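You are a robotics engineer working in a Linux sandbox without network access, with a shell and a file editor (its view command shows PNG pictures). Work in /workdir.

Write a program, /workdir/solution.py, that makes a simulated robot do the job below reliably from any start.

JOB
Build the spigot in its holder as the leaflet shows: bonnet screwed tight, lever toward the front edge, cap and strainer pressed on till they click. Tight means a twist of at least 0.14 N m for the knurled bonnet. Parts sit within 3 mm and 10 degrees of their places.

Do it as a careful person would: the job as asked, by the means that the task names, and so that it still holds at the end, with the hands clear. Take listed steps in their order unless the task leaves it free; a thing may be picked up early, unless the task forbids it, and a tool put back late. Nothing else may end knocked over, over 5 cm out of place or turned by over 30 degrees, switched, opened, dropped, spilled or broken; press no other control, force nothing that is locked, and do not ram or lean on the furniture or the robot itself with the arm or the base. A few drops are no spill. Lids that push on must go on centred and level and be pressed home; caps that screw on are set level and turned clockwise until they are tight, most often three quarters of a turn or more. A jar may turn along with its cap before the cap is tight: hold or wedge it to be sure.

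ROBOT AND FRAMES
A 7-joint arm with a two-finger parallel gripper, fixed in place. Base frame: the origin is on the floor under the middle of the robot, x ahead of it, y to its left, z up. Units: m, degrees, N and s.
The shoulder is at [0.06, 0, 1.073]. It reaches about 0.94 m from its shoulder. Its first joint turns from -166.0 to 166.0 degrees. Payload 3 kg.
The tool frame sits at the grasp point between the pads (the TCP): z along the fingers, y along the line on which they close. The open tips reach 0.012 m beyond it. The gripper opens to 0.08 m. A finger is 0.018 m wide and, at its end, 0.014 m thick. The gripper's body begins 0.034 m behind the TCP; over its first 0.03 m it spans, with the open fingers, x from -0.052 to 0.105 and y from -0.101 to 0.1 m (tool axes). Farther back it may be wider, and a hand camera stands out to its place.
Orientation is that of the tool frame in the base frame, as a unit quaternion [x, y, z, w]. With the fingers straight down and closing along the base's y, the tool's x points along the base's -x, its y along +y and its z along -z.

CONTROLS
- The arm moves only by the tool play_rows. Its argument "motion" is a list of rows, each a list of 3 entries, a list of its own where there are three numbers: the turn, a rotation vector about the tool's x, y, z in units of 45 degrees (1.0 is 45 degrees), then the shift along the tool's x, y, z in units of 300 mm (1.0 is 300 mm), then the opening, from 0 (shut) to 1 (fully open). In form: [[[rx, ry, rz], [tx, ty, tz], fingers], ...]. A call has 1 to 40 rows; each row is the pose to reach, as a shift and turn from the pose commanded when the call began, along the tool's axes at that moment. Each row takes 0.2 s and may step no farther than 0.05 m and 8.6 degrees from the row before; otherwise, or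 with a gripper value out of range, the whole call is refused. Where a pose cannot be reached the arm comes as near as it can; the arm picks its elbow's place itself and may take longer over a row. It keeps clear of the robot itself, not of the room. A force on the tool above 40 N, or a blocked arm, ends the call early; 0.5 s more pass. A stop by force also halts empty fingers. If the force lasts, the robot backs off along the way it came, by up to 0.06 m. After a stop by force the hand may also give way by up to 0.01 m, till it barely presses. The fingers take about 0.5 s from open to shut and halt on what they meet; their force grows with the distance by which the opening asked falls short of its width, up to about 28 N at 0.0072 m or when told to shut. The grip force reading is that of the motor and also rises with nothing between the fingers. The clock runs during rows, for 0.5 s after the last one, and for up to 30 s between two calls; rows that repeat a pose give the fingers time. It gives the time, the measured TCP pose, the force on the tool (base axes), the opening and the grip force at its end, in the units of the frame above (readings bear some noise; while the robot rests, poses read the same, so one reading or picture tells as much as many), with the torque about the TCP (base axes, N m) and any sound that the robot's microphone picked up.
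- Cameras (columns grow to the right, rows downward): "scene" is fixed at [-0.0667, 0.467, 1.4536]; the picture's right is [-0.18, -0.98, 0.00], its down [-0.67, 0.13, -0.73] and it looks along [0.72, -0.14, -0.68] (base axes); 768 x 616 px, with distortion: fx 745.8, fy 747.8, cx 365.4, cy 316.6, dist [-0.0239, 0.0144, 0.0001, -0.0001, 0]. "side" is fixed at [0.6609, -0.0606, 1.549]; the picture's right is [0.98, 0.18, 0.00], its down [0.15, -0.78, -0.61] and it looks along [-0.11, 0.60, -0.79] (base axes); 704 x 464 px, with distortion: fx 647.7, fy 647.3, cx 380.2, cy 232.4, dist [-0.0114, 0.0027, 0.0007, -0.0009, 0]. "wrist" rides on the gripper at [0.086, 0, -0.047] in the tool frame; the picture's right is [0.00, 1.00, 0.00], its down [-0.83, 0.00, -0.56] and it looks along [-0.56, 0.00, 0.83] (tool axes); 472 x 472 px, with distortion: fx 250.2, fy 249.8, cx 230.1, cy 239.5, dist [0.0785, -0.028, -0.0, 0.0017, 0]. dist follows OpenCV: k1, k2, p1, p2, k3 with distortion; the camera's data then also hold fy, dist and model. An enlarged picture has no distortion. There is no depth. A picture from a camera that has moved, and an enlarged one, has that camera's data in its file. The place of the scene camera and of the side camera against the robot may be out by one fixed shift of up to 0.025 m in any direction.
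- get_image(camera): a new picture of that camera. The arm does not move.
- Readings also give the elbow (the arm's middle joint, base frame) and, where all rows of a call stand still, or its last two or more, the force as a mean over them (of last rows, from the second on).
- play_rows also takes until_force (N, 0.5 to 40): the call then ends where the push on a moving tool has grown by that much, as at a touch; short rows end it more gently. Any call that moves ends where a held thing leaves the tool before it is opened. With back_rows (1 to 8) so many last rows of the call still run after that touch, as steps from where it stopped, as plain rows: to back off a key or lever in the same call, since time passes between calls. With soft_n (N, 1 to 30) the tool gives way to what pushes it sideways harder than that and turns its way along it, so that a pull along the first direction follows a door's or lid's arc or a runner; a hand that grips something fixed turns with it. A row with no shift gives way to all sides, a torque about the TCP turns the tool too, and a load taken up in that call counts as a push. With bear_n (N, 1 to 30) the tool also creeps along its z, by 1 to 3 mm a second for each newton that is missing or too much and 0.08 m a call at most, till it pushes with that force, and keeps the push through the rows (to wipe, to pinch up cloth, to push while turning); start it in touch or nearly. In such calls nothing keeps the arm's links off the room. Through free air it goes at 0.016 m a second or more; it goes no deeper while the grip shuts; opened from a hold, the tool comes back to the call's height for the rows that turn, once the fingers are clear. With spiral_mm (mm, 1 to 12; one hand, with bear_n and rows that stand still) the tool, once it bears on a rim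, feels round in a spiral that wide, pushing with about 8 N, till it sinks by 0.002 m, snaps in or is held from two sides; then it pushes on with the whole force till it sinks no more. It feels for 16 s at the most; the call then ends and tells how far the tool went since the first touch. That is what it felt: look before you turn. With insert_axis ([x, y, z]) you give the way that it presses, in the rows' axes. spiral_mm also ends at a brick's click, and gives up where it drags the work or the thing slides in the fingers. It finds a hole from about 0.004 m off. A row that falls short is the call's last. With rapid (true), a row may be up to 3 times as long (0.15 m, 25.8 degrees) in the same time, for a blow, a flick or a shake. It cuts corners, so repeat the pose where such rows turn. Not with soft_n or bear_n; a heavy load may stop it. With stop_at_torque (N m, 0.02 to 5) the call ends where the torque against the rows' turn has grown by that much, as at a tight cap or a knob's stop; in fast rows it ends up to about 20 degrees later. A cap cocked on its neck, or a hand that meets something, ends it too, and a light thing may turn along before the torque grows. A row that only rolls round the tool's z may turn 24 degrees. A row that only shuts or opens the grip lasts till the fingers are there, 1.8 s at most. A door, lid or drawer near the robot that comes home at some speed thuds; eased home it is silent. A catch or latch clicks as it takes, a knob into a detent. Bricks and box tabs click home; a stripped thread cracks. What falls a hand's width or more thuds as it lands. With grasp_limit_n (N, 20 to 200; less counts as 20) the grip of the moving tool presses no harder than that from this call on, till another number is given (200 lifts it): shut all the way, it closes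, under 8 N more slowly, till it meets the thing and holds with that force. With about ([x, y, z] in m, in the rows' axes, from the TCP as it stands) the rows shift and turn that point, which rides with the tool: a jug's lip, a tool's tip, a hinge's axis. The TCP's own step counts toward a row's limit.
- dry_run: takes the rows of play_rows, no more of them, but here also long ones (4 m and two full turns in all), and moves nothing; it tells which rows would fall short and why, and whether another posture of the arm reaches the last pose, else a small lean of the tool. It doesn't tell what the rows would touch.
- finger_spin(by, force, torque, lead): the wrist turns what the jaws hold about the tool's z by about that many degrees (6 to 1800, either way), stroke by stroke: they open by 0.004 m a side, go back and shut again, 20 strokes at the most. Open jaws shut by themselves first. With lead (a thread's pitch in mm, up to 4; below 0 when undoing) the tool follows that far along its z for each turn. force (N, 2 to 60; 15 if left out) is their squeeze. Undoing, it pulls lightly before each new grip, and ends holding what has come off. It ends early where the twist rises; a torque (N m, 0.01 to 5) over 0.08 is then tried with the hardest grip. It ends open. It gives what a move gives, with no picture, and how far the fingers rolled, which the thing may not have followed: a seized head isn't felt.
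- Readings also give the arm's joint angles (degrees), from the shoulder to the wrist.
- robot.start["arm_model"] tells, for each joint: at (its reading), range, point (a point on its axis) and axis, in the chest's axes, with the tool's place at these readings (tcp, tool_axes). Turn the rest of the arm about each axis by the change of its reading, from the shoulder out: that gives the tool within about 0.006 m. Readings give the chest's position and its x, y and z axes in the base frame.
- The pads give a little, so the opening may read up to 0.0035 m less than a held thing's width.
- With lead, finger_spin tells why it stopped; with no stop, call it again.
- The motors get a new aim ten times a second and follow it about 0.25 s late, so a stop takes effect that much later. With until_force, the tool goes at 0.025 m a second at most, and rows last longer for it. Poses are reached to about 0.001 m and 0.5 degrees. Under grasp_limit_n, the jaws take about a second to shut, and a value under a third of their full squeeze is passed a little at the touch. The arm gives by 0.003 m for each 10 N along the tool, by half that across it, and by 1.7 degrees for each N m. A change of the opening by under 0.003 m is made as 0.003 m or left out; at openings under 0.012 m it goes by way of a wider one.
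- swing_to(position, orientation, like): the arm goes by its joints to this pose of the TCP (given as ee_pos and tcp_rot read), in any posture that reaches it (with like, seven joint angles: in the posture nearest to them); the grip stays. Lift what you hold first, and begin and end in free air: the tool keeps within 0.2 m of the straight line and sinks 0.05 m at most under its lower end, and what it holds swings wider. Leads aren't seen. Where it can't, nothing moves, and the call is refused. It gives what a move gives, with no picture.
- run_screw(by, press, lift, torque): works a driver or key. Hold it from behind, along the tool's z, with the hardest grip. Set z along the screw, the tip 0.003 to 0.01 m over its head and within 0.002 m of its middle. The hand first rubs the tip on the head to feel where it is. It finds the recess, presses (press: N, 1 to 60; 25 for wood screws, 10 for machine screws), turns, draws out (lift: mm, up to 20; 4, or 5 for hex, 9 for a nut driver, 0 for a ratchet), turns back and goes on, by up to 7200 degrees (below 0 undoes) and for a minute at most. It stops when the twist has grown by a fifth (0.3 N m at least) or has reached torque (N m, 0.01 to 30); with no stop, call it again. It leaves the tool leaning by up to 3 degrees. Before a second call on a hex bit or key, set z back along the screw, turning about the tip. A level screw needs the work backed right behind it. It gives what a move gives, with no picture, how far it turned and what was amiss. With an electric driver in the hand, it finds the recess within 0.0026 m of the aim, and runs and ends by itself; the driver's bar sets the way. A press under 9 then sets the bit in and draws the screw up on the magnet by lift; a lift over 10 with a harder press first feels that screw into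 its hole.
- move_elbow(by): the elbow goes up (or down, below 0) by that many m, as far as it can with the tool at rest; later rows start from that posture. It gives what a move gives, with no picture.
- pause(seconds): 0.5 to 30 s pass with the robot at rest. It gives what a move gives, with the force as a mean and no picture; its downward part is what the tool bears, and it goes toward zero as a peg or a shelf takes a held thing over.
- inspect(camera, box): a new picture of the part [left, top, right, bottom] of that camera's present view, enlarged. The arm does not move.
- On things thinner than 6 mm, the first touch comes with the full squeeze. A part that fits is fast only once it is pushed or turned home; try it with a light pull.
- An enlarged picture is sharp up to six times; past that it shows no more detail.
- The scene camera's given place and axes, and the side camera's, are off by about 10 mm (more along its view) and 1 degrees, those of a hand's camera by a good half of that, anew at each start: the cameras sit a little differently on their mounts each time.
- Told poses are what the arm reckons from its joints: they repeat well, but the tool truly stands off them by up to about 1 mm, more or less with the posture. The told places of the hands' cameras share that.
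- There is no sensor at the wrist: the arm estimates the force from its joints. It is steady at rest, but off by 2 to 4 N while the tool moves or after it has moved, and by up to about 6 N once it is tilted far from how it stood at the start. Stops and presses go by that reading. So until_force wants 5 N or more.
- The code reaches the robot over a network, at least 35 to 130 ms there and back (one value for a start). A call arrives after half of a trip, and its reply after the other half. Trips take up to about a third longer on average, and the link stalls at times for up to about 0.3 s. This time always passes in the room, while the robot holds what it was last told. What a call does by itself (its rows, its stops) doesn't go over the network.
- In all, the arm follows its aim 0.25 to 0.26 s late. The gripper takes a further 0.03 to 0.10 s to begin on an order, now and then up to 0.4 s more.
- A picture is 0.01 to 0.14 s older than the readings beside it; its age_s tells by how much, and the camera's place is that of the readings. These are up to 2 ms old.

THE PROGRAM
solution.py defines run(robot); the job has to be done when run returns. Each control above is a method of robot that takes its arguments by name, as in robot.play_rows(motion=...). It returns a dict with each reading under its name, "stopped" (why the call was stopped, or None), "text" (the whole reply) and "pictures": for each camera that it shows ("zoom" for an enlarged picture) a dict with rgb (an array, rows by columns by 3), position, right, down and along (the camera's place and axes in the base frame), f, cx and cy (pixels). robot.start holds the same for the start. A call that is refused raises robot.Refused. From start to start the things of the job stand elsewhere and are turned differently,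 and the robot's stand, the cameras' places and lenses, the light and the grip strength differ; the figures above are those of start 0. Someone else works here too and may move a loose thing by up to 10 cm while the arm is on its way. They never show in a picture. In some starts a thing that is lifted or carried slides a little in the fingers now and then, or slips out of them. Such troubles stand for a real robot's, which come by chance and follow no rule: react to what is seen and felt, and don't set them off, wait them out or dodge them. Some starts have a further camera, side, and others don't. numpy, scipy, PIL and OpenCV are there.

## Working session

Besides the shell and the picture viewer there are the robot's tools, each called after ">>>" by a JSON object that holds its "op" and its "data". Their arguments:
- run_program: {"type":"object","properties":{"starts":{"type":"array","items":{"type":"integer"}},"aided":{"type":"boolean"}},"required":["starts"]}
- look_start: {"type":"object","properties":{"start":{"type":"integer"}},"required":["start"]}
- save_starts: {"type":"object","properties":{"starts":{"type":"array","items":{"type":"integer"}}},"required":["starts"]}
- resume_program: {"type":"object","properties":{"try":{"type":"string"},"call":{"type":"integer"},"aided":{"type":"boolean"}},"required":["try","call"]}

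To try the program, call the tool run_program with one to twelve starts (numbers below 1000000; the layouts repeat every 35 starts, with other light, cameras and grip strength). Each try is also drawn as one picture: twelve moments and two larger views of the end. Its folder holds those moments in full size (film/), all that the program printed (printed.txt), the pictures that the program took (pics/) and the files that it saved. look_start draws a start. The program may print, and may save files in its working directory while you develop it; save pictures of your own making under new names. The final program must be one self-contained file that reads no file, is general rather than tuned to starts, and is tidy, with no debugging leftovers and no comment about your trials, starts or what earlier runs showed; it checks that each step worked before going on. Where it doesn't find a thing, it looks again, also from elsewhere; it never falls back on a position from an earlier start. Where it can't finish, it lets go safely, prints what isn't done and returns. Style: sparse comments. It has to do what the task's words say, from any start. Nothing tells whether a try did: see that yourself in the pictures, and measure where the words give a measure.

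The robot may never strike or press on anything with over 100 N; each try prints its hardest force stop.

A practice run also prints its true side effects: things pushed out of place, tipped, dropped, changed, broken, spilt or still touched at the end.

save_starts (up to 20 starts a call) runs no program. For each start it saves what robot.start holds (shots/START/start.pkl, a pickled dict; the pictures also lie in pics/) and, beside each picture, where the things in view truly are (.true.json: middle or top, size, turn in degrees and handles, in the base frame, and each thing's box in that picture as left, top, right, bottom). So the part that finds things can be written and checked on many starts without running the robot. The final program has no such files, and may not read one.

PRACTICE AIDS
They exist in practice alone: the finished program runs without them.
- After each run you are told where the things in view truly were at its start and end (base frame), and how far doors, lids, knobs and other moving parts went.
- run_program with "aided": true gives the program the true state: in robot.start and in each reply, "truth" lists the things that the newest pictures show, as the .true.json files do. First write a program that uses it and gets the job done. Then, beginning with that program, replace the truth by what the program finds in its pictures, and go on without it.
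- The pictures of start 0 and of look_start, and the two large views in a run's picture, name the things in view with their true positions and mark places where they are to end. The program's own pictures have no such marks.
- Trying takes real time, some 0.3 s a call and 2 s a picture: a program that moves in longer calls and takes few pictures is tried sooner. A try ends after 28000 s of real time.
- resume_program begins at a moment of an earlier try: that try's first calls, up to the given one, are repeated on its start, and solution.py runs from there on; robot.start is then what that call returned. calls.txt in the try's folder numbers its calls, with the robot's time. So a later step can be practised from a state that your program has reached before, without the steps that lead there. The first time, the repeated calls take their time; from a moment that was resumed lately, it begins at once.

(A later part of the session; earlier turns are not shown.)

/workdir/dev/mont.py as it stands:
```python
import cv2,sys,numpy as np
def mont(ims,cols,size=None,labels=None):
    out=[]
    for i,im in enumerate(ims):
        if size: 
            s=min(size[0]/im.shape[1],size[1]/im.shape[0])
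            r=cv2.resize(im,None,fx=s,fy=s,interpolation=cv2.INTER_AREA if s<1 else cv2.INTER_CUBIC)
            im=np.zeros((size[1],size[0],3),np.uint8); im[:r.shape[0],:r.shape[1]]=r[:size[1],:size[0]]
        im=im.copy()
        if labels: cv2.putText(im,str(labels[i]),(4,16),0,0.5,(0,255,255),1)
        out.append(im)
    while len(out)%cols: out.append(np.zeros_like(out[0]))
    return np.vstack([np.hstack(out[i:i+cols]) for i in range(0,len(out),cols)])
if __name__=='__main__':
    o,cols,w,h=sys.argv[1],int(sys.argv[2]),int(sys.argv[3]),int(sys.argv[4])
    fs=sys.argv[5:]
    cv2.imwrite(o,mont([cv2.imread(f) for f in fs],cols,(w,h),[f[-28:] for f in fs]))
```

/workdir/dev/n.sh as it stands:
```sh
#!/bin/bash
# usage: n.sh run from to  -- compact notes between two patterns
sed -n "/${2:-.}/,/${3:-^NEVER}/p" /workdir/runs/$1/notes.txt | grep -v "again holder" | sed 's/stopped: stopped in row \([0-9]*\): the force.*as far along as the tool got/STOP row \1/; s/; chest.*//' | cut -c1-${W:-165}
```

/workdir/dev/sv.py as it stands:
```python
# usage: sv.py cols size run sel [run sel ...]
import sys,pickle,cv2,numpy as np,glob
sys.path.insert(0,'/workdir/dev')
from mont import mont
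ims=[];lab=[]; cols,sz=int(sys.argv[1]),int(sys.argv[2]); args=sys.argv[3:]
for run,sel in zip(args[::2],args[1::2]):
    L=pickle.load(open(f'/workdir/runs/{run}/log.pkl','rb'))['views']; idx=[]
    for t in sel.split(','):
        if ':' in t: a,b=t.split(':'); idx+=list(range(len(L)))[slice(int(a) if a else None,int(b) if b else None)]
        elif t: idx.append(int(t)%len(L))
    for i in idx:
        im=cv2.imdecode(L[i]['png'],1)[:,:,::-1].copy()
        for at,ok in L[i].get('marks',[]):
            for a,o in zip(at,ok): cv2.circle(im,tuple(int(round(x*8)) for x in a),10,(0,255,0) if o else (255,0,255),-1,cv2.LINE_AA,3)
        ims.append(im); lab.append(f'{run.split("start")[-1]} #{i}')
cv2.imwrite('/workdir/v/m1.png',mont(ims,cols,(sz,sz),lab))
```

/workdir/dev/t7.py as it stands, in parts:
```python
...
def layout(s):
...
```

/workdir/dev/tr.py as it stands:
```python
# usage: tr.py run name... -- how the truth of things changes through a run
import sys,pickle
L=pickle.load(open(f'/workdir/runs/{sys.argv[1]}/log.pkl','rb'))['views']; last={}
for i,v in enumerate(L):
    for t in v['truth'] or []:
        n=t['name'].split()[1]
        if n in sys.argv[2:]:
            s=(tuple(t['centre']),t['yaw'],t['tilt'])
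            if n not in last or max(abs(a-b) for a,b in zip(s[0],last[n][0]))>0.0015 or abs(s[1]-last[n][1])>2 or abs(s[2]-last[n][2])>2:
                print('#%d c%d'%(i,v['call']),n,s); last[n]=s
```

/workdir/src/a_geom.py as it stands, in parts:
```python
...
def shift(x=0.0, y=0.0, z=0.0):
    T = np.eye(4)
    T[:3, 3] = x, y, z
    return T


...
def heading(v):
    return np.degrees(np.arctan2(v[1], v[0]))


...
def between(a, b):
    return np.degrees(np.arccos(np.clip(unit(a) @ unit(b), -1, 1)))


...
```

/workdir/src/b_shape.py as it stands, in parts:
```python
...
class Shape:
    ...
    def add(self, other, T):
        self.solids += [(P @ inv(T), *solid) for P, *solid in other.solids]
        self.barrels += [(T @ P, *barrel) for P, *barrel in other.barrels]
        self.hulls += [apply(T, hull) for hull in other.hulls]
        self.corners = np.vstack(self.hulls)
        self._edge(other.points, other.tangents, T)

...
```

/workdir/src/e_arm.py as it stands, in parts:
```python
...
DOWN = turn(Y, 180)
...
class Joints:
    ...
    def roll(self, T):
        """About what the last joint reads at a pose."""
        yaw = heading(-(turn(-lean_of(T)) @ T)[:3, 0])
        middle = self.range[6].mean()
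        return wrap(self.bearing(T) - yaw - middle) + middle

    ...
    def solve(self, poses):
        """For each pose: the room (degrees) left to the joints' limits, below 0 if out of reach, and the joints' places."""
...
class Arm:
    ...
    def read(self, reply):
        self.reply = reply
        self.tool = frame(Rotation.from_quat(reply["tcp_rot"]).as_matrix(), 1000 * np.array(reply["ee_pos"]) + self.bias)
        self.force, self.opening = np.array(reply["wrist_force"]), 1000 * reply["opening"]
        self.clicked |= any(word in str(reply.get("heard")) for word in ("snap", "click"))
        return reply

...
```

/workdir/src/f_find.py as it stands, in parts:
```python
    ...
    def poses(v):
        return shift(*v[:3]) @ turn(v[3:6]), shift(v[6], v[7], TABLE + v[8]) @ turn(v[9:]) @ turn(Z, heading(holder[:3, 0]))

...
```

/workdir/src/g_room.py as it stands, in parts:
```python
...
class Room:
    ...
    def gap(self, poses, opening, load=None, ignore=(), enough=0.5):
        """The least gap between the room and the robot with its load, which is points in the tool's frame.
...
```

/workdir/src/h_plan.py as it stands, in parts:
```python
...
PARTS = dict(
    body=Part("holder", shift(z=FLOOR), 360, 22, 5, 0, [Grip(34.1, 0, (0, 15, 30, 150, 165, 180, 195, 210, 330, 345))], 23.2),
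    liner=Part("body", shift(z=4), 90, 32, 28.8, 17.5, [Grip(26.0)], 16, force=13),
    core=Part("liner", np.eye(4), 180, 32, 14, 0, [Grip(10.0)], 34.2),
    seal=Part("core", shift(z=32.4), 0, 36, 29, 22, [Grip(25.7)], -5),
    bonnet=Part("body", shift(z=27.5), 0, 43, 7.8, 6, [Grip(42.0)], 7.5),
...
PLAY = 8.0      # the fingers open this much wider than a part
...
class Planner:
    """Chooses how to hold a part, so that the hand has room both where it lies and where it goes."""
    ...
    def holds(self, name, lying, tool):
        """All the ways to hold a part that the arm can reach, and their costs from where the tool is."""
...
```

View /workdir/v/m1.png

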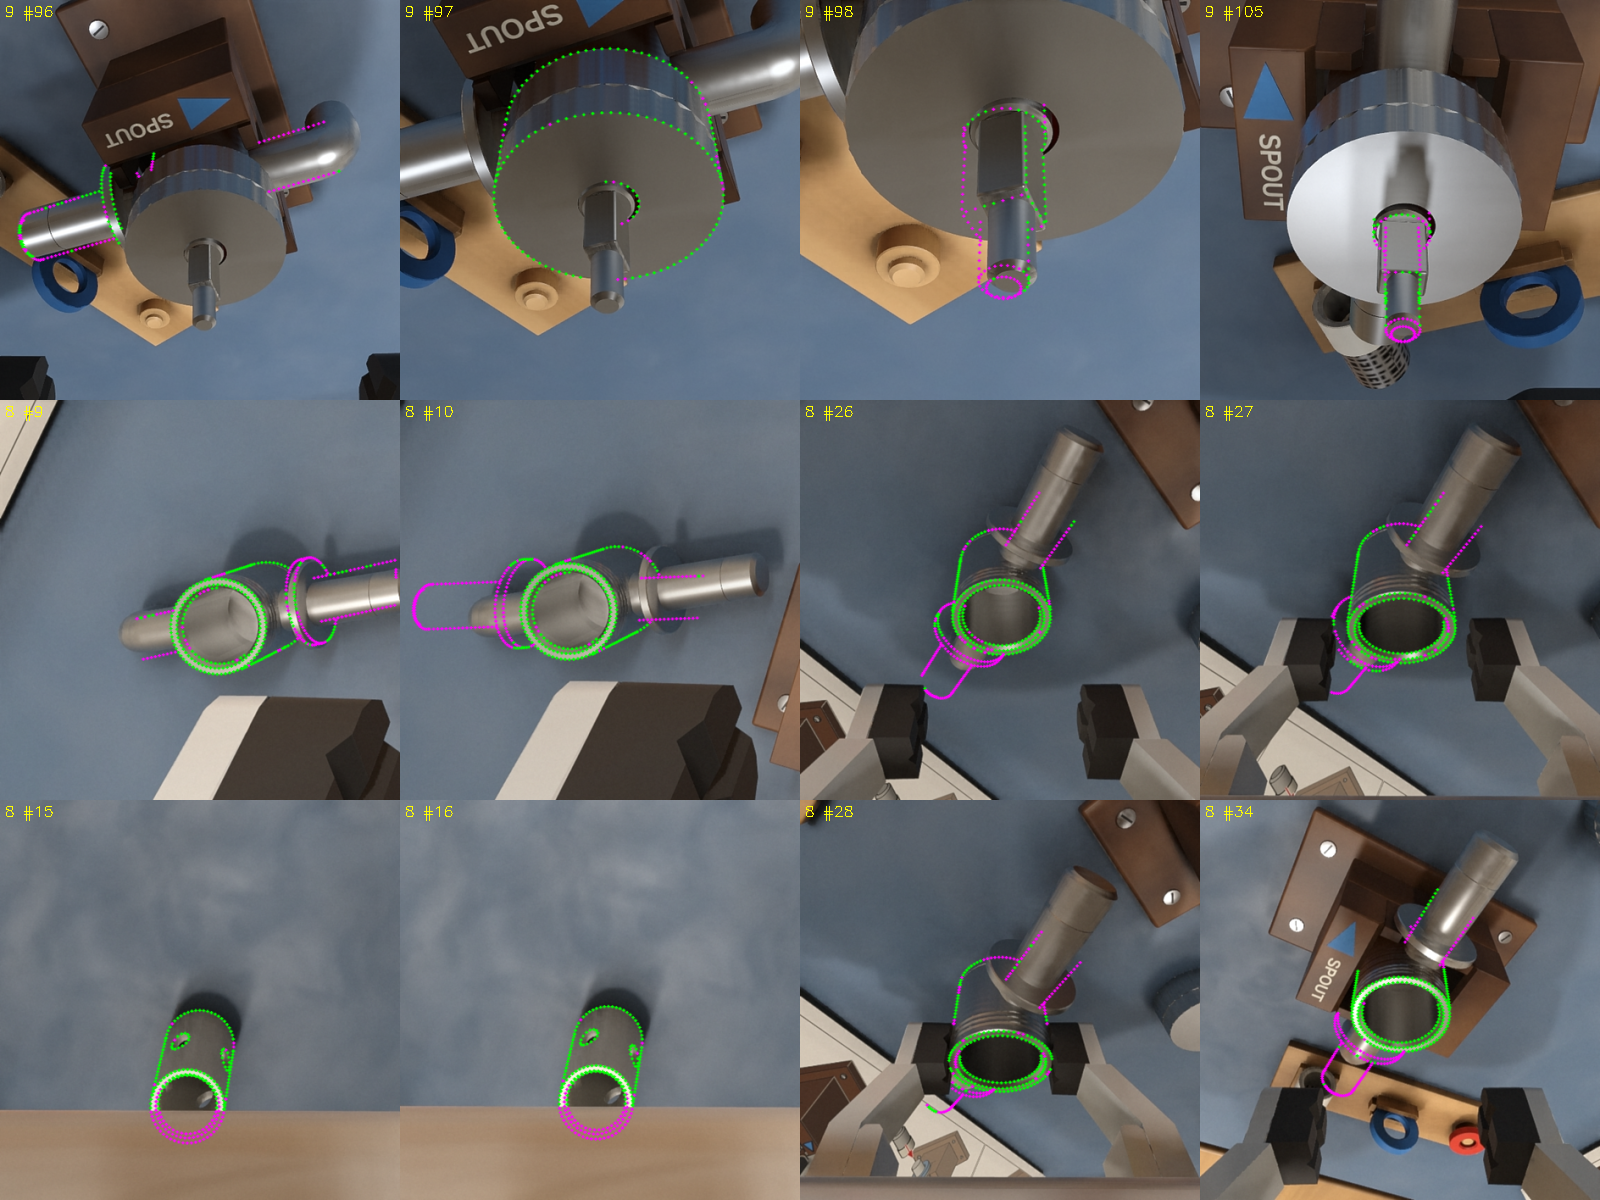

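```bash
cd /workdir; grep -h "core after bonnet" runs/04[012]_*/notes.txt | cut -c1-75; echo; grep -h "again core" runs/04[12]_*/notes.txt | awk '{print $(NF-1)}' | tr '\n' ' '; echo; grep -h "again body" runs/04[12]_*/notes.txt | awk '{print $(NF-1)}' | sort | awk '{a[int($1*10)]++} END{for(k=0;k<10;k++) print k, a[k]}' | tr '\n' ';'; echo; grep -h "body lies" runs/04[12]_*/notes.txt | cut -c1-100; cat dev/truth.py
```

```text
c236 core after bonnet [-0.2 0.5 38.3 | z 0.002 -0.004 1.000 yaw 90.2] 0.78
c252 core after bonnet [0.6 0.5 38.0 | z 0.003 -0.002 1.000 yaw -89.8] 0.79
c230 core after bonnet [0.7 0.2 38.0 | z 0.005 -0.003 1.000 yaw 63.5] 0.80 
c293 core after bonnet [0.2 0.3 38.2 | z -0.001 -0.006 1.000 yaw -41.2] 0.8
c241 core after bonnet [1.4 -0.1 38.1 | z 0.002 -0.005 1.000 yaw -85.2] 0.7
c273 core after bonnet [-1.9 0.3 38.3 | z -0.002 -0.004 1.000 yaw 87.6] 0.8
c246 core after bonnet [0.7 0.1 38.3 | z 0.002 -0.001 1.000 yaw -90.4] 0.77
c245 core after bonnet [-1.4 0.5 38.3 | z -0.001 -0.006 1.000 yaw 86.7] 0.7
c229 core after bonnet [-0.01 -0.01 38.27 | 0.2 0.2 -8.1] 0.74 [5.1, 6.4, 6
c236 core after bonnet [-0.2 -0.3 38.2 | z 0.003 -0.003 1.000 yaw 72.5] 0.8
c224 core after bonnet [-0.46 -0.07 38.37 | 0.2 0.0 2.9] 0.27 [1.3, 1.2, 1.

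0.70 0.62 0.70 0.61 0.73 0.75 0.29 0.65 0.00 0.68 0.60 0.64 0.49 0.62 0.60 0.59 0.61 0.59 0.46 0.58 0.70 0.77 0.74 0.00 0.56 0.57 0.65 0.25 0.64 0.66 0.77 0.77 0.00 0.77 0.50 0.65 0.33 0.71 0.65 0.66 0.79 0.71 0.00 0.73 0.52 0.60 0.47 0.71 0.72 0.68 0.73 0.73 0.00 0.72 0.58 0.52 0.64 0.49 0.79 0.71 0.22 0.23 0.18 0.24 0.13 0.60 0.00 0.64 0.49 0.56 0.52 0.56 0.70 0.54 0.69 0.61 0.78 0.53 0.73 0.00 0.68 0.58 0.53 0.59 0.41 0.65 0.76 0.27 0.14 0.75 0.00 0.73 0.46 0.60 0.56 0.25 0.17 0.27 0.20 0.26 0.20 0.28 0.23 0.39 0.19 0.36 0.44 0.51 0.48 0.50 0.52 0.51 0.50 0.50 0.50 0.48 0.48 0.51 0.52 0.45 0.50 0.26 0.46 0.49 0.47 0.47 0.52 0.50 0.51 0.48 0.48 0.49 0.50 0.49 0.48 
0 1;1 3;2 6;3 28;4 38;5 81;6 121;7 82;8 2;9 ;
c33 body lies [443.27 558.71 740.10 | 0.1 0.1 2.0] 0.78 change [1.14 0.38 0.22 | 0.1 -0.0 0.5] #23
c36 body lies [443.40 558.68 740.16 | -0.0 0.0 1.9] 0.74 change [0.13 -0.03 0.06 | -0.1 -0.1 -0.0] #
c34 body lies [653.3 497.5 741.0 | z 0.001 -0.001 1.000 yaw -119.9] 0.74 change [-0.56 0.79 1.20 | -
c37 body lies [653.2 497.1 741.0 | z 0.004 0.002 1.000 yaw -120.0] 0.71 change [0.35 0.10 0.09 | -0.
c33 body lies [256.2 545.5 739.8 | z -0.001 -0.002 1.000 yaw 145.9] 0.82 change [-0.78 0.57 0.47 | -
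c36 body lies [256.4 545.6 739.9 | z -0.003 -0.002 1.000 yaw 146.0] 0.70 change [-0.08 -0.17 0.17 | 
c88 body lies [598.0 110.1 740.1 | z -0.001 0.001 1.000 yaw 134.5] 0.83 change [0.79 0.65 0.51 | 0.0
c91 body lies [598.1 110.3 740.1 | z -0.001 0.001 1.000 yaw 134.5] 0.78 change [0.07 -0.19 0.04 | -0
c53 body lies [829.5 156.3 739.4 | z 0.001 0.001 1.000 yaw 26.6] 0.78 change [0.74 2.90 -0.02 | 0.1 
c56 body lies [829.8 156.5 739.3 | z 0.000 0.000 1.000 yaw 26.6] 0.74 change [0.36 0.03 -0.12 | 0.0 
c67 body lies [860.00 123.85 739.51 | -0.1 -0.2 -11.6] 0.78 change [1.00 1.21 0.56 | 0.2 -0.4 0.1] #
c70 body lies [859.77 123.66 739.32 | -0.1 -0.2 -11.6] 0.75 change [-0.19 -0.24 -0.19 | 0.1 -0.0 -0.
c34 body lies [400.5 336.5 740.3 | z 0.003 -0.003 1.000 yaw 26.7] 0.83 change [0.38 0.05 0.37 | -0.2
c37 body lies [400.8 336.3 740.3 | z 0.002 0.000 1.000 yaw 26.8] 0.76 change [0.22 -0.31 0.03 | -0.2
c49 body lies [597.9 110.1 739.9 | z -0.001 0.001 1.000 yaw 134.5] 0.84 change [0.95 0.68 0.31 | 0.0
c52 body lies [598.1 110.3 740.0 | z -0.001 0.002 1.000 yaw 134.4] 0.78 change [-0.01 -0.28 0.14 | 0
c35 body lies [394.6 408.6 739.5 | z 0.002 0.001 1.000 yaw -131.5] 0.02 change [0.29 0.72 0.03 | -0.
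c42 body lies [336.5 371.9 740.1 | z 0.000 -0.000 1.000 yaw -130.1] 0.81 change [-0.15 -0.12 0.57 | 
c45 body lies [336.6 371.8 740.0 | z 0.002 -0.000 1.000 yaw -130.2] 0.80 change [0.01 0.08 -0.14 | -
c32 body lies [361.3 403.4 740.1 | z -0.000 -0.002 1.000 yaw -52.4] 0.76 change [0.01 -0.08 0.42 | -
c35 body lies [361.1 403.2 740.2 | z -0.000 -0.000 1.000 yaw -52.3] 0.74 change [0.11 -0.28 0.07 | -
c35 body lies [255.8 460.9 739.9 | z 0.001 0.000 1.000 yaw -36.5] 0.70 change [0.85 1.92 0.57 | 0.0 
c38 body lies [255.8 461.1 740.1 | z 0.001 0.002 1.000 yaw -36.5] 0.65 change [-0.10 0.10 0.25 | -0.
c36 body lies [535.4 625.8 739.4 | z -0.002 -0.001 1.000 yaw 109.8] 0.45 change [-0.20 0.19 0.08 | 0
c39 body lies [535.0 626.1 739.2 | z -0.004 0.002 1.000 yaw 110.9] 0.54 change [0.43 0.23 -0.23 | -0
c31 body lies [455.8 639.8 740.5 | z 0.001 -0.002 1.000 yaw -64.0] 0.77 change [1.65 1.67 0.30 | -0.
c34 body lies [455.7 639.7 740.4 | z 0.001 0.000 1.000 yaw -64.0] 0.80 change [0.03 -0.10 -0.06 | -0


def truth_poses(things, level=TABLE):
    T = {}
    rest = [t for t in things if t['name'] == 'parts rest']
    for t in things:
        n = t['name'].split()[1]; c = np.array(t['centre']) * 1000; R = turn(Z, t['yaw'])
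        if n in ('body', 'liner', 'core', 'bonnet', 'cap') : T[n] = shift(c[0], c[1], level) @ R
        if t['name'] == 'parts rest': T['rest'] = shift(c[0], c[1], level) @ R
        if n == 'lever': T[n] = shift(c[0], c[1], level) @ R @ shift(y=21)
        if n == 'seal': T[n] = shift(*c) @ R
        if n == 'gasket': T[n] = shift(*c) @ R @ turn(Z, 90) @ ALONG_X
        if n == 'strainer': T[n] = shift(*c) @ R @ turn(Z, 180 + 13.5) @ turn(Y, 93) @ shift(z=-20)
    return T
def show_truth(arm, *names):
    for t in arm.reply.get('truth') or []:
        if any(n in t['name'] for n in names): note('   truth', t['name'], t['centre'], t['yaw'], t['tilt'], t.get('foot_top_z'))
```

```bash
cd /workdir; W=190 dev/n.sh 042_start8 "DONE cap" | grep -v "again body" | head -70
```

```text
c329 DONE cap
c329 gasket plan lean 19 roll -135 G [-3.1 0.0 1.1 | z 0.940 0.000 -0.342 yaw 180.0] 31.80
c331    stayed 0.81 [0.2, -0.1, 0.1] moved 0.81 [0.2, -0.1, 0.1]
c331 gasket lies [656.3 563.5 760.9 | z -0.999 -0.033 0.002 yaw -176.9] 0.82 change [0.27 -0.05 0.13 | 0.1 0.7 0.0] #152
c331 gasket plan lean 20 roll -135 G [-3.1 0.0 1.1 | z 0.940 0.000 -0.342 yaw 180.0] 31.80
c334    stayed 0.74 [0.3, -0.3, 0.6] moved 0.74 [0.3, -0.3, 0.6]
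c334 gasket lies [655.7 563.8 760.5 | z -0.999 -0.033 0.002 yaw -175.1] 0.73 change [0.43 -0.31 0.64 | 0.0 0.0 0.0] #153
c337    stopped: stopped in row 4: the held thing left the tool; the commanded pose is now the measured one [-1.5, -1.3, -1.9]
c338 in hand [-0.1 0.1 4.6 | z -0.949 -0.007 -0.314 yaw -179.1] 0.77 change [-0.0, 0.4, 1.4] [0.1, 2.0, 0.6] open 25.70 17.60 #154
c338 gasket deliver lean 24 roll 35 drop 20.0
c340 AGAIN the gasket has left the fingers
c345 gasket on base [-0.05 -0.37 17.28 | 1.0 11.0 -0.0] 0.09 #157
c349 gasket on base [-0.6 1.1 12.0 | z 0.167 0.170 0.971 yaw -0.8] 0.21 #160
c352 rest [658.88 563.28 739.22 | 0.0 0.0 1.3] 0.64
c353 gasket on rest [-0.0 -0.8 21.9 | z 1.000 -0.013 0.003 yaw 0.3] 0.67 #163
c353 gasket plan lean 20 roll -134 G [-7.8 0.0 2.8 | z 0.940 0.000 -0.342 yaw 180.0] 31.80
c355    stayed 0.74 [0.4, -0.5, 0.8] moved 0.74 [0.4, -0.5, 0.8]
c355 gasket lies [658.0 562.9 760.5 | z -1.000 -0.020 0.000 yaw -176.7] 0.74 change [0.57 -0.48 0.89 | -0.6 -0.2 0.0] #164
c355 gasket plan lean 20 roll -134 G [-3.1 0.0 1.1 | z 0.940 0.000 -0.342 yaw 180.0] 31.80
c358    stayed 0.72 [0.2, -0.1, 0.4] moved 0.72 [0.2, -0.1, 0.4]
c358 gasket lies [657.5 563.0 760.3 | z -1.000 -0.020 0.001 yaw -175.7] 0.71 change [0.24 -0.11 0.44 | 0.0 -0.0 0.0] #165
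c362 in hand [0.3 0.7 2.8 | z -0.939 0.002 -0.344 yaw 179.9] 0.67 change [-0.0, 0.3, -0.2] [0.0, -0.2, -0.1] open 33.00 17.70 #166
c362 gasket deliver lean 28 roll 34 drop 20.0
c363    heard thud in play_rows
c364    stopped: stopped in row 17: the held thing left the tool; the commanded pose is now the measured one [-2.2, -1.6, 0.1]
c365 in hand [-3.4 0.1 0.3 | z -1.000 0.015 -0.026 yaw -130.5] 0.64 change [-3.7, -0.6, -2.4] [1.9, 18.6, -0.4] open 25.80 17.40 #167
c365 gasket set down at [-160.0 -145.0 15.9 | z -0.020 1.000 0.000 yaw 159.9] 0
c368 in hand [-3.4 0.1 -0.2 | z -0.999 0.013 -0.039 yaw -140.5] 0.64 change [-0.0, 0.0, -0.5] [0.1, -0.8, 0.1] open 30.20 3.60 #168
c371 AGAIN the gasket would not go in
c371 gasket plan lean 20 roll -48 G [-3.1 0.0 1.1 | z 0.940 -0.000 -0.342 yaw -0.0] 31.80
c373    stayed 0.74 [-0.0, 1.7, -0.1] moved 0.82 [-0.2, 1.8, 0.1]
c373 gasket lies [376.4 361.4 755.6 | z 0.007 -1.000 -0.011 yaw 75.8] 0.82 change [-0.20 1.83 0.17 | 0.5 0.7 -0.0] #169
c373 gasket plan lean 21 roll -48 G [-3.1 0.0 1.1 | z 0.940 -0.000 -0.342 yaw -0.0] 31.80
c376    stayed 0.85 [-0.0, 0.2, -0.0] moved 0.86 [-0.0, 0.2, -0.0]
c376 gasket lies [376.6 361.4 755.6 | z -0.006 -1.000 -0.002 yaw 28.6] 0.86 change [-0.01 0.18 -0.01 | 0.8 -0.5 0.0] #170
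c378    stopped: stopped in row 2: the held thing left the tool; the commanded pose is now the measured one [-1.3, -0.9, -1.9]
c380 in hand [0.2 0.0 3.3 | z 0.953 0.005 -0.302 yaw 179.7] 0.79 change [-0.0, 0.2, 0.3] [-0.1, -2.8, -0.5] open 29.90 3.20 #171
c380 gasket deliver lean 18 roll -141 drop 20.0
c383 in hand [0.2 0.1 3.4 | z 0.979 -0.003 -0.205 yaw -179.5] 0.76 change [-0.0, 0.1, 0.1] [-0.3, -5.7, -0.4] open 29.90 3.00 #172
c387 in hand [0.2 0.1 3.4 | z 0.980 -0.006 -0.198 yaw -178.5] 0.79 change [-0.0, -0.0, -0.0] [-0.2, -0.4, -0.2] open 29.90 3.20 #175
c388    shank [0.3, 1.3, -1.0] 0.19 #176
c392 in hand [0.2 0.1 3.4 | z 0.966 -0.006 -0.257 yaw -178.9] 0.80 change [0.0, -0.0, 0.0] [0.0, 3.4, -0.0] open 29.90 3.50 #177
c392 gasket inserted [3.41 -0.46 20.33 | -0.2 3.1 0.2] [1.5, -2.8, 5.4] False
c398 gasket on base [-0.4 0.6 -0.3 | z -0.183 -0.205 0.961 yaw -175.8] 0.17 #180
c402 gasket on base [0.1 0.2 26.8 | z 0.180 -0.175 0.968 yaw -173.9] 0.19 #183
c406 gasket on base [-0.0 0.0 -0.9 | z 0.171 -0.000 0.985 yaw -174.7] 0.22 #186
c410 gasket on base [-0.1 1.2 6.0 | z 0.191 -0.153 0.969 yaw -173.7] 0.24 #189
c410 AGAIN the gasket is not on its base
c415 gasket on base [0.1 0.0 26.6 | z 0.170 -0.181 0.969 yaw 0.9] 0.19 #192
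c419 gasket on base [-0.67 1.06 -0.54 | 0.4 9.1 -0.0] 0.24 #195
c422 rest [601.6 506.3 738.9 | z 0.000 0.000 1.000 yaw 170.2] 0.78
c423 gasket on rest [4.1 -0.0 21.9 | z 1.000 0.006 0.010 yaw 0.2] 0.50 #198
c424 strainer on rest [-22.8 -65.9 18.2 | z 0.998 -0.004 -0.064 yaw 180.0] 0.53 #199
c425 spot [115.00 -45.00 14.00 | 0.0 0.1 0.3] None 0 #200
c426 spot [95.00 -65.00 14.00 | 0.0 0.1 0.3] None 0 #201
c427 spot [-80.00 0.00 14.00 | 0.0 0.1 0.3] None 0 #202
c428 spot [-145.00 0.00 14.00 | 0.0 0.1 0.3] None 0 #203
c429 spot [125.00 -75.00 14.00 | 0.0 0.1 0.3] None 0 #204
c430 spot [-55.00 -210.00 14.00 | 0.0 0.1 0.3] None 0 #205
c431 spot [185.00 -15.00 14.00 | 0.0 0.1 0.3] None 0 #206
c432 spot [-85.00 -205.00 14.00 | 0.0 0.1 0.3] None 0 #207
c433 spot [-260.00 0.00 14.00 | 0.0 0.1 0.3] None 0 #208
c436 rest [601.60 506.52 738.78 | 0.0 0.0 -9.8] 0.53
c437 spot [115.00 -50.00 14.00 | 0.0 0.1 0.3] None 0 #211
c438 spot [95.00 -70.00 14.00 | 0.0 0.1 0.3] None 0 #212
c439 spot [-85.00 0.00 14.00 | 0.0 0.1 0.3] None 0 #213
c440 spot [130.00 -75.00 14.00 | 0.0 0.1 0.3] None 0 #214
c441 spot [-10.00 -210.00 14.00 | 0.0 0.1 0.3] None 0 #215
c442 spot [-30.00 -70.00 14.00 | 0.0 0.1 0.3] None 0 #216
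c443 spot [55.00 -210.00 14.00 | 0.0 0.1 0.3] None 0 #217
```

```bash
cd /workdir; sed -n '333,341p;358,366p;376,381p' runs/042_start8/calls.txt | cut -c1-330; python3 dev/tr.py 042_start8 gasket rest strainer 2>&1 | tail -24; python3 dev/sv.py 4 400 042_start8 153,154,155,163,165,166,167,168,171,175,177,180
```

```text
333 499.9 s play_rows
334 499.9 s inspect
335 501.8 s play_rows
336 502.9 s play_rows
337 504.0 s play_rows
338 504.1 s inspect
339 509.6 s play_rows
340 513.3 s play_rows
341 518.2 s play_rows
358 553.6 s inspect
359 555.1 s play_rows
360 556.3 s play_rows
361 557.9 s play_rows
362 558.0 s inspect
363 563.5 s play_rows
364 568.2 s play_rows
365 568.2 s inspect
366 574.9 s play_rows
376 617.1 s inspect
377 618.7 s play_rows
378 620.3 s play_rows
379 621.9 s play_rows
380 621.9 s inspect
381 627.3 s play_rows
#223 c450 rest ((0.055, 0.375, 0.749), 0.0, 0)
#223 c450 rest ((0.601, 0.505, 0.748), 170.0, 0)
#224 c451 rest ((0.055, 0.375, 0.749), 0.0, 0)
#224 c451 rest ((0.601, 0.505, 0.748), 170.0, 0)
#225 c452 rest ((0.055, 0.375, 0.749), 0.0, 0)
#225 c452 rest ((0.601, 0.505, 0.748), 170.0, 0)
#226 c453 rest ((0.055, 0.375, 0.749), 0.0, 0)
#226 c453 rest ((0.601, 0.505, 0.748), 170.0, 0)
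#227 c454 rest ((0.055, 0.375, 0.749), 0.0, 0)
#227 c454 rest ((0.601, 0.505, 0.748), 170.0, 0)
#228 c455 rest ((0.055, 0.375, 0.749), 0.0, 0)
#228 c455 rest ((0.601, 0.505, 0.748), 170.0, 0)
#229 c456 rest ((0.055, 0.375, 0.749), 0.0, 0)
#229 c456 rest ((0.601, 0.505, 0.748), 170.0, 0)
#230 c457 rest ((0.055, 0.375, 0.749), 0.0, 0)
#230 c457 rest ((0.601, 0.505, 0.748), 170.0, 0)
#231 c458 rest ((0.055, 0.375, 0.749), 0.0, 0)
#231 c458 rest ((0.601, 0.505, 0.748), 170.0, 0)
#232 c459 rest ((0.055, 0.375, 0.749), 0.0, 0)
#232 c459 rest ((0.601, 0.505, 0.748), 170.0, 0)
#233 c460 rest ((0.055, 0.375, 0.749), 0.0, 0)
#233 c460 rest ((0.601, 0.505, 0.748), 170.0, 0)
#234 c461 rest ((0.055, 0.375, 0.749), 0.0, 0)
#234 c461 rest ((0.601, 0.505, 0.748), 170.0, 0)
```

View /workdir/v/m1.png

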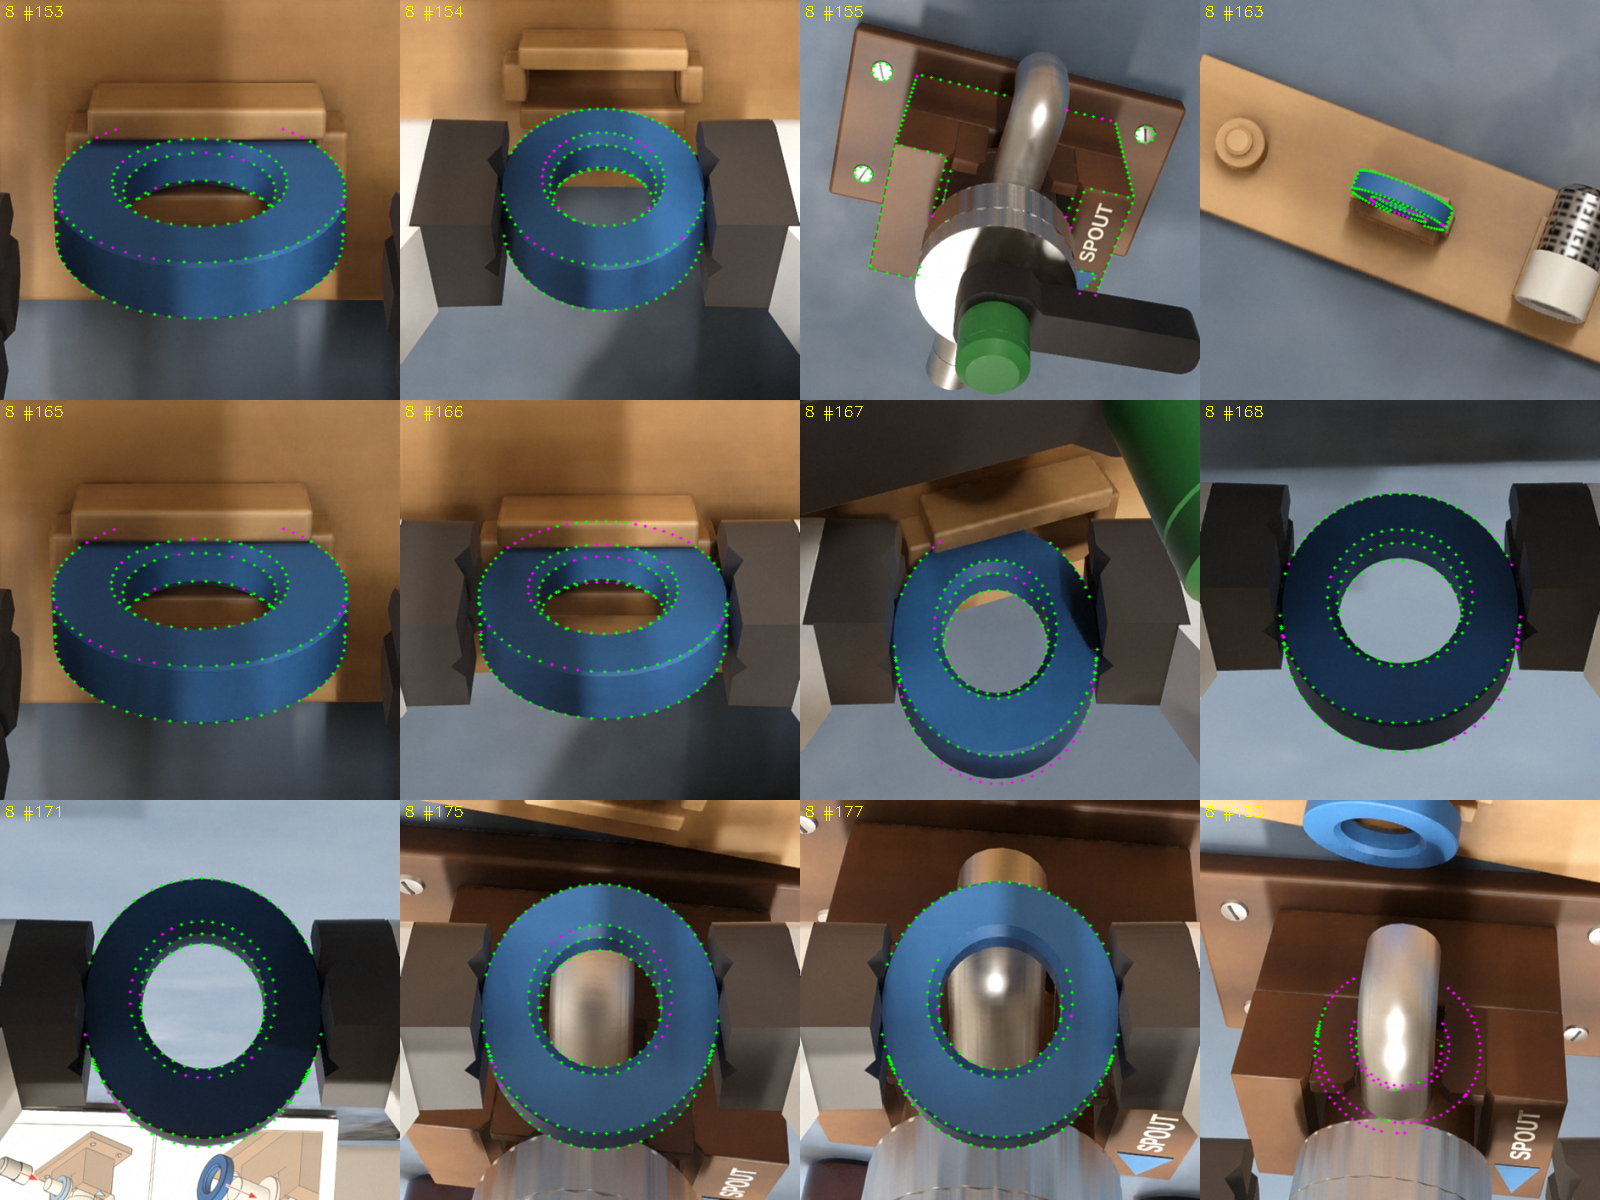

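```bash
cd /workdir; cat > dev/t30.py <<'E'
exec(open('dev/t7.py').read().split("if __name__")[0])
for s in map(int,sys.argv[1:]):
    room=layout(s); pl=Planner(room); sh=room.joints.shoulder
    H=room.poses['holder']
    print(s,'shoulder',sh.round(),'holder',H[:3,3].round(),round(heading(H[:3,0])))
    for n in ('rest','seal','gasket','strainer'): print('  ',n,room.poses[n][:3,3].round(),'r=%.0f'%norm((room.poses[n][:3,3]-sh)[:2]),'bearing %.0f'%heading(room.poses[n][:3,3]-sh), 'yaw %.0f'%heading(room.poses[n][:3,0]))
    for n in ('body','liner','core'): room.poses[n]=room.poses[PARTS[n].base]@PARTS[n].seat
    hs=sorted(pl.holds('seal',room.poses['seal'],DOWN),key=lambda h:h[1])
    seen=set()
    for h,c in hs[:400]:
        T=h.lying@h.grasp; key=(T.round(1)+0.0).tobytes()
        if key in seen: continue
        seen.add(key)
        if len(seen)>14: break
        way=[T@shift(z=-d) for d in (0,12,25,45)]
        gaps_={}
        for o in room.poses:
            g=room.gap(way,h.width+PLAY,ignore=[k for k in room.poses if k!=o]+['bench'],enough=-50)
            if g<3: gaps_[o]=round(float(g),1)
        print('   cost %.1f lean %.0f roll %.0f slack %.0f'%(c,between(-Z,T[:3,2]),room.joints.roll(T),room.joints.solve([T])[0][0]),'leandir %.0f'%heading(T[:3,2]),(inv(h.grasp))[:3,3].round(1),gaps_)
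E
OMP_NUM_THREADS=1 python3 dev/t30.py 4 22 25
```

```text
4 shoulder [  60.    0. 1073.] holder [772.  85. 740.] -45Traceback (most recent call last):
  File "/workdir/dev/t30.py", line 6, in <module>
    for n in ('rest','seal','gasket','strainer'): print('  ',n,room.poses[n][:3,3].round(),'r=%.0f'%norm((room.poses[n][:3,3]-sh)[:2]),'bearing %.0f'%heading(room.poses[n][:3,3]-sh), 'yaw %.0f'%heading(room.poses[n][:3,0]))
                                                               ~~~~~~~~~~^^^
KeyError: 'rest'
```

View /workdir/shots/4/pics/000_scene.png

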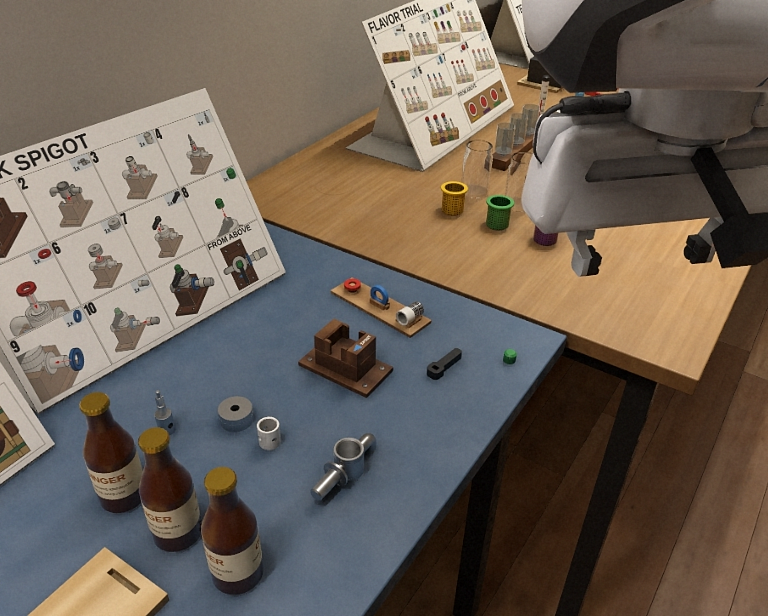

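```bash
cd /workdir; python3 - <<'E'
s=open('dev/t30.py').read()
s=s.replace("room=layout(s); pl","room=layout(s)\n    if s==4: room.poses.update(pickle.load(open('runs/042_start4/log.pkl','rb'))['views'][30]['poses'])\n    pl")
open('dev/t30.py','w').write(s)
E
OMP_NUM_THREADS=1 python3 dev/t30.py 4 22 25; W=170 dev/n.sh 042_start4 "hemmed" | head -20
```

```text
4 shoulder [  60.    0. 1073.] holder [772.  85. 740.] -45
   rest [897.  13. 740.] r=837 bearing 1 yaw -54
   seal [940.  46. 755.] r=881 bearing 3 yaw -54
   gasket [898.  13. 762.] r=838 bearing 1 yaw -54
   strainer [843.  -8. 758.] r=783 bearing -1 yaw 126
   cost 5.1 lean 40 roll -4 slack 14 leandir 6 [4.8 0.  9. ] {'body': -9.9, 'liner': -7.9, 'core': -16.5, 'gasket': 0.7, 'holder': -0.7, 'rest': 2.4}
   cost 5.4 lean 45 roll -4 slack 16 leandir 6 [ 5.3 -0.   8.6] {'body': -25.0, 'liner': -21.0, 'core': -22.1, 'gasket': -2.5, 'holder': -13.3, 'rest': 1.7}
   cost 5.5 lean 34 roll -3 slack 7 leandir 6 [ 4.1 -0.   9.3] {'body': -8.4, 'core': -16.1}
   cost 5.5 lean 40 roll 14 slack 12 leandir -9 [ 4.8 -0.   9. ] {'body': -9.0, 'liner': -3.9, 'core': -12.5, 'gasket': -0.4, 'holder': -10.9}
   cost 5.7 lean 40 roll -21 slack 10 leandir 21 [ 4.8 -0.   9. ] {'core': -18.9, 'strainer': -4.1, 'rest': -4.7}
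   cost 5.9 lean 45 roll 14 slack 13 leandir -9 [5.3 0.  8.6] {'body': -9.4, 'liner': -5.4, 'core': -23.7, 'gasket': -3.7, 'holder': -16.0}
   cost 5.9 lean 45 roll -21 slack 11 leandir 21 [5.3 0.  8.6] {'body': -1.5, 'liner': 0.5, 'core': -23.4, 'gasket': 0.2, 'strainer': -4.5, 'rest': -5.5}
   cost 6.0 lean 45 roll -4 slack 11 leandir 6 [-5.3  0.  -2. ] {'body': -24.5, 'liner': -20.5, 'core': -28.3, 'gasket': -4.2, 'holder': -28.5, 'rest': -2.3}
   cost 6.4 lean 52 roll -4 slack 14 leandir 6 [ 5.9 -0.   7.9] {'body': -19.6, 'liner': -17.2, 'core': -19.4, 'gasket': -4.4, 'holder': -36.8, 'rest': 2.0}
   cost 6.5 lean 45 roll 14 slack 9 leandir -9 [-5.3  0.  -2. ] {'body': -10.7, 'liner': -6.6, 'core': -30.1, 'gasket': -3.7, 'strainer': 1.7, 'holder': -15.5, 'rest': -2.3}
   cost 6.6 lean 40 roll -166 slack 12 leandir -9 [-4.8 -0.   9. ] {'body': -2.0, 'liner': 0.1, 'core': -12.5, 'gasket': -0.4}
   cost 6.6 lean 45 roll -21 slack 7 leandir 21 [-5.3  0.  -2. ] {'body': -18.0, 'liner': -16.0, 'core': -23.8, 'gasket': -5.5, 'strainer': -4.3, 'holder': -4.2, 'rest': -5.2}
   cost 6.7 lean 40 roll -184 slack 14 leandir 6 [-4.8  0.   9. ] {'body': -9.9, 'liner': -7.9, 'core': -16.5, 'gasket': 0.7}
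   cost 6.9 lean 45 roll -166 slack 14 leandir -9 [-5.3  0.   8.6] {'body': -9.4, 'liner': -5.3, 'core': -23.7, 'gasket': -3.7, 'holder': 1.7}
22 shoulder [  60.   -0. 1073.] holder [770. -57. 740.] -45
c33 hemmed in seal
c33 seal plan lean 39 roll -184 G [-2.7 -4.6 13.8 | z 0.321 0.557 -0.766 yaw 60.0] 25.70
c36    stayed 0.27 [-0.2, -0.5, -0.1] moved 0.85 [-0.8, -1.5, -0.1]
c36 seal lies [940.9 46.3 754.4 | z 0.013 0.016 1.000 yaw -53.7] 0.85 change [-0.80 -1.48 -0.09 | 0.0 -0.0 0.0] #25
c36 seal plan lean 39 roll -184 G [-2.7 -4.6 13.8 | z 0.321 0.557 -0.766 yaw 60.0] 25.70
c39    stayed 0.84 [-0.3, 0.0, 0.1] moved 0.84 [-0.3, 0.0, 0.1]
c39 seal lies [940.7 46.5 754.5 | z 0.011 0.015 1.000 yaw -53.5] 0.84 change [-0.25 0.04 0.12 | 0.1 0.0 0.2] #26
c42 AGAIN the seal has left the fingers
c45 rest [898.8 12.8 739.7 | z 0.000 0.000 1.000 yaw -55.5] 0.21
c46 spot [150.0 135.0 14.0 | z 0.001 -0.000 1.000 yaw 45.1] seal 0.47 #29
c47 spot [157.3 110.6 2.2 | z 0.001 -0.000 1.000 yaw 45.1] seal 0.47 #30
c47 DONE prepare
c47 body plan lean 0 roll -123 G [-0.0 0.0 35.2 | z 0.000 0.000 -1.000 yaw 180.0] 34.10
c49    stayed 0.84 [0.9, 0.7, 0.3] moved 0.84 [0.9, 0.7, 0.3]
c49 body lies [597.9 110.1 739.9 | z -0.001 0.001 1.000 yaw 134.5] 0.84 change [0.95 0.68 0.31 | 0.0 -0.2 -0.1] #31
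c49 body plan lean 0 roll -123 G [-0.0 0.0 35.2 | z 0.000 0.000 -1.000 yaw 180.0] 34.10
c52    stayed 0.78 [0.0, -0.3, 0.1] moved 0.78 [0.0, -0.3, 0.1]
c52 body lies [598.1 110.3 740.0 | z -0.001 0.002 1.000 yaw 134.4] 0.78 change [-0.01 -0.28 0.14 | 0.0 0.0 -0.0] #32
c56 in hand [0.0 0.0 35.0 | z 0.004 -0.002 -1.000 yaw -179.9] 0.74 change [0.2, -0.3, 0.0] [0.1, -0.1, -0.1] open 33.70 24.10 #33
c56 body deliver lean 0 roll 52 drop 0.0Traceback (most recent call last):
  File "/workdir/dev/t30.py", line 8, in <module>
    for n in ('rest','seal','gasket','strainer'): print('  ',n,room.poses[n][:3,3].round(),'r=%.0f'%norm((room.poses[n][:3,3]-sh)[:2]),'bearing %.0f'%heading(room.poses[n][:3,3]-sh), 'yaw %.0f'%heading(room.poses[n][:3,0]))
                                                               ~~~~~~~~~~^^^
KeyError: 'rest'
```

```bash
cd /workdir; grep -l "parts rest" shots/*/pics/*.true.json | cut -d/ -f2 | sort -nu | tr '\n' ' '; echo; ls shots | sort -n | tr '\n' ' '; python3 - <<'E'
import json,glob
for s in (4,22,25,31):
    n=set()
    for f in glob.glob(f'/workdir/shots/{s}/pics/*.true.json'):
        for t in json.load(open(f))['things']:
            if any(k in t['name'] for k in ('rest','seal','gasket')): n.add((t['name'],tuple(t['centre']),t['yaw']))
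    print(s,n)
E
```

```text
2 6 12 19 26 27 
0 1 2 3 4 5 6 7 8 9 10 11 12 13 14 15 16 17 18 19 20 21 22 23 24 25 26 27 28 29 30 31 32 33 34 4 {('stem seal', (0.94, 0.046, 0.755), -54.0), ('shank gasket', (0.896, 0.013, 0.762), -144.0)}
22 {('shank gasket', (0.889, -0.09, 0.762), -142.0), ('stem seal', (0.933, -0.057, 0.755), -52.0)}
25 {('stem seal', (0.546, 0.725, 0.755), 18.0), ('shank gasket', (0.563, 0.672, 0.762), -72.0), ('handle rest', (-0.045, 0.475, 0.749), 0.0)}
31 {('shank gasket', (0.509, 0.666, 0.762), -90.0), ('stem seal', (0.509, 0.721, 0.755), 0.0)}
```

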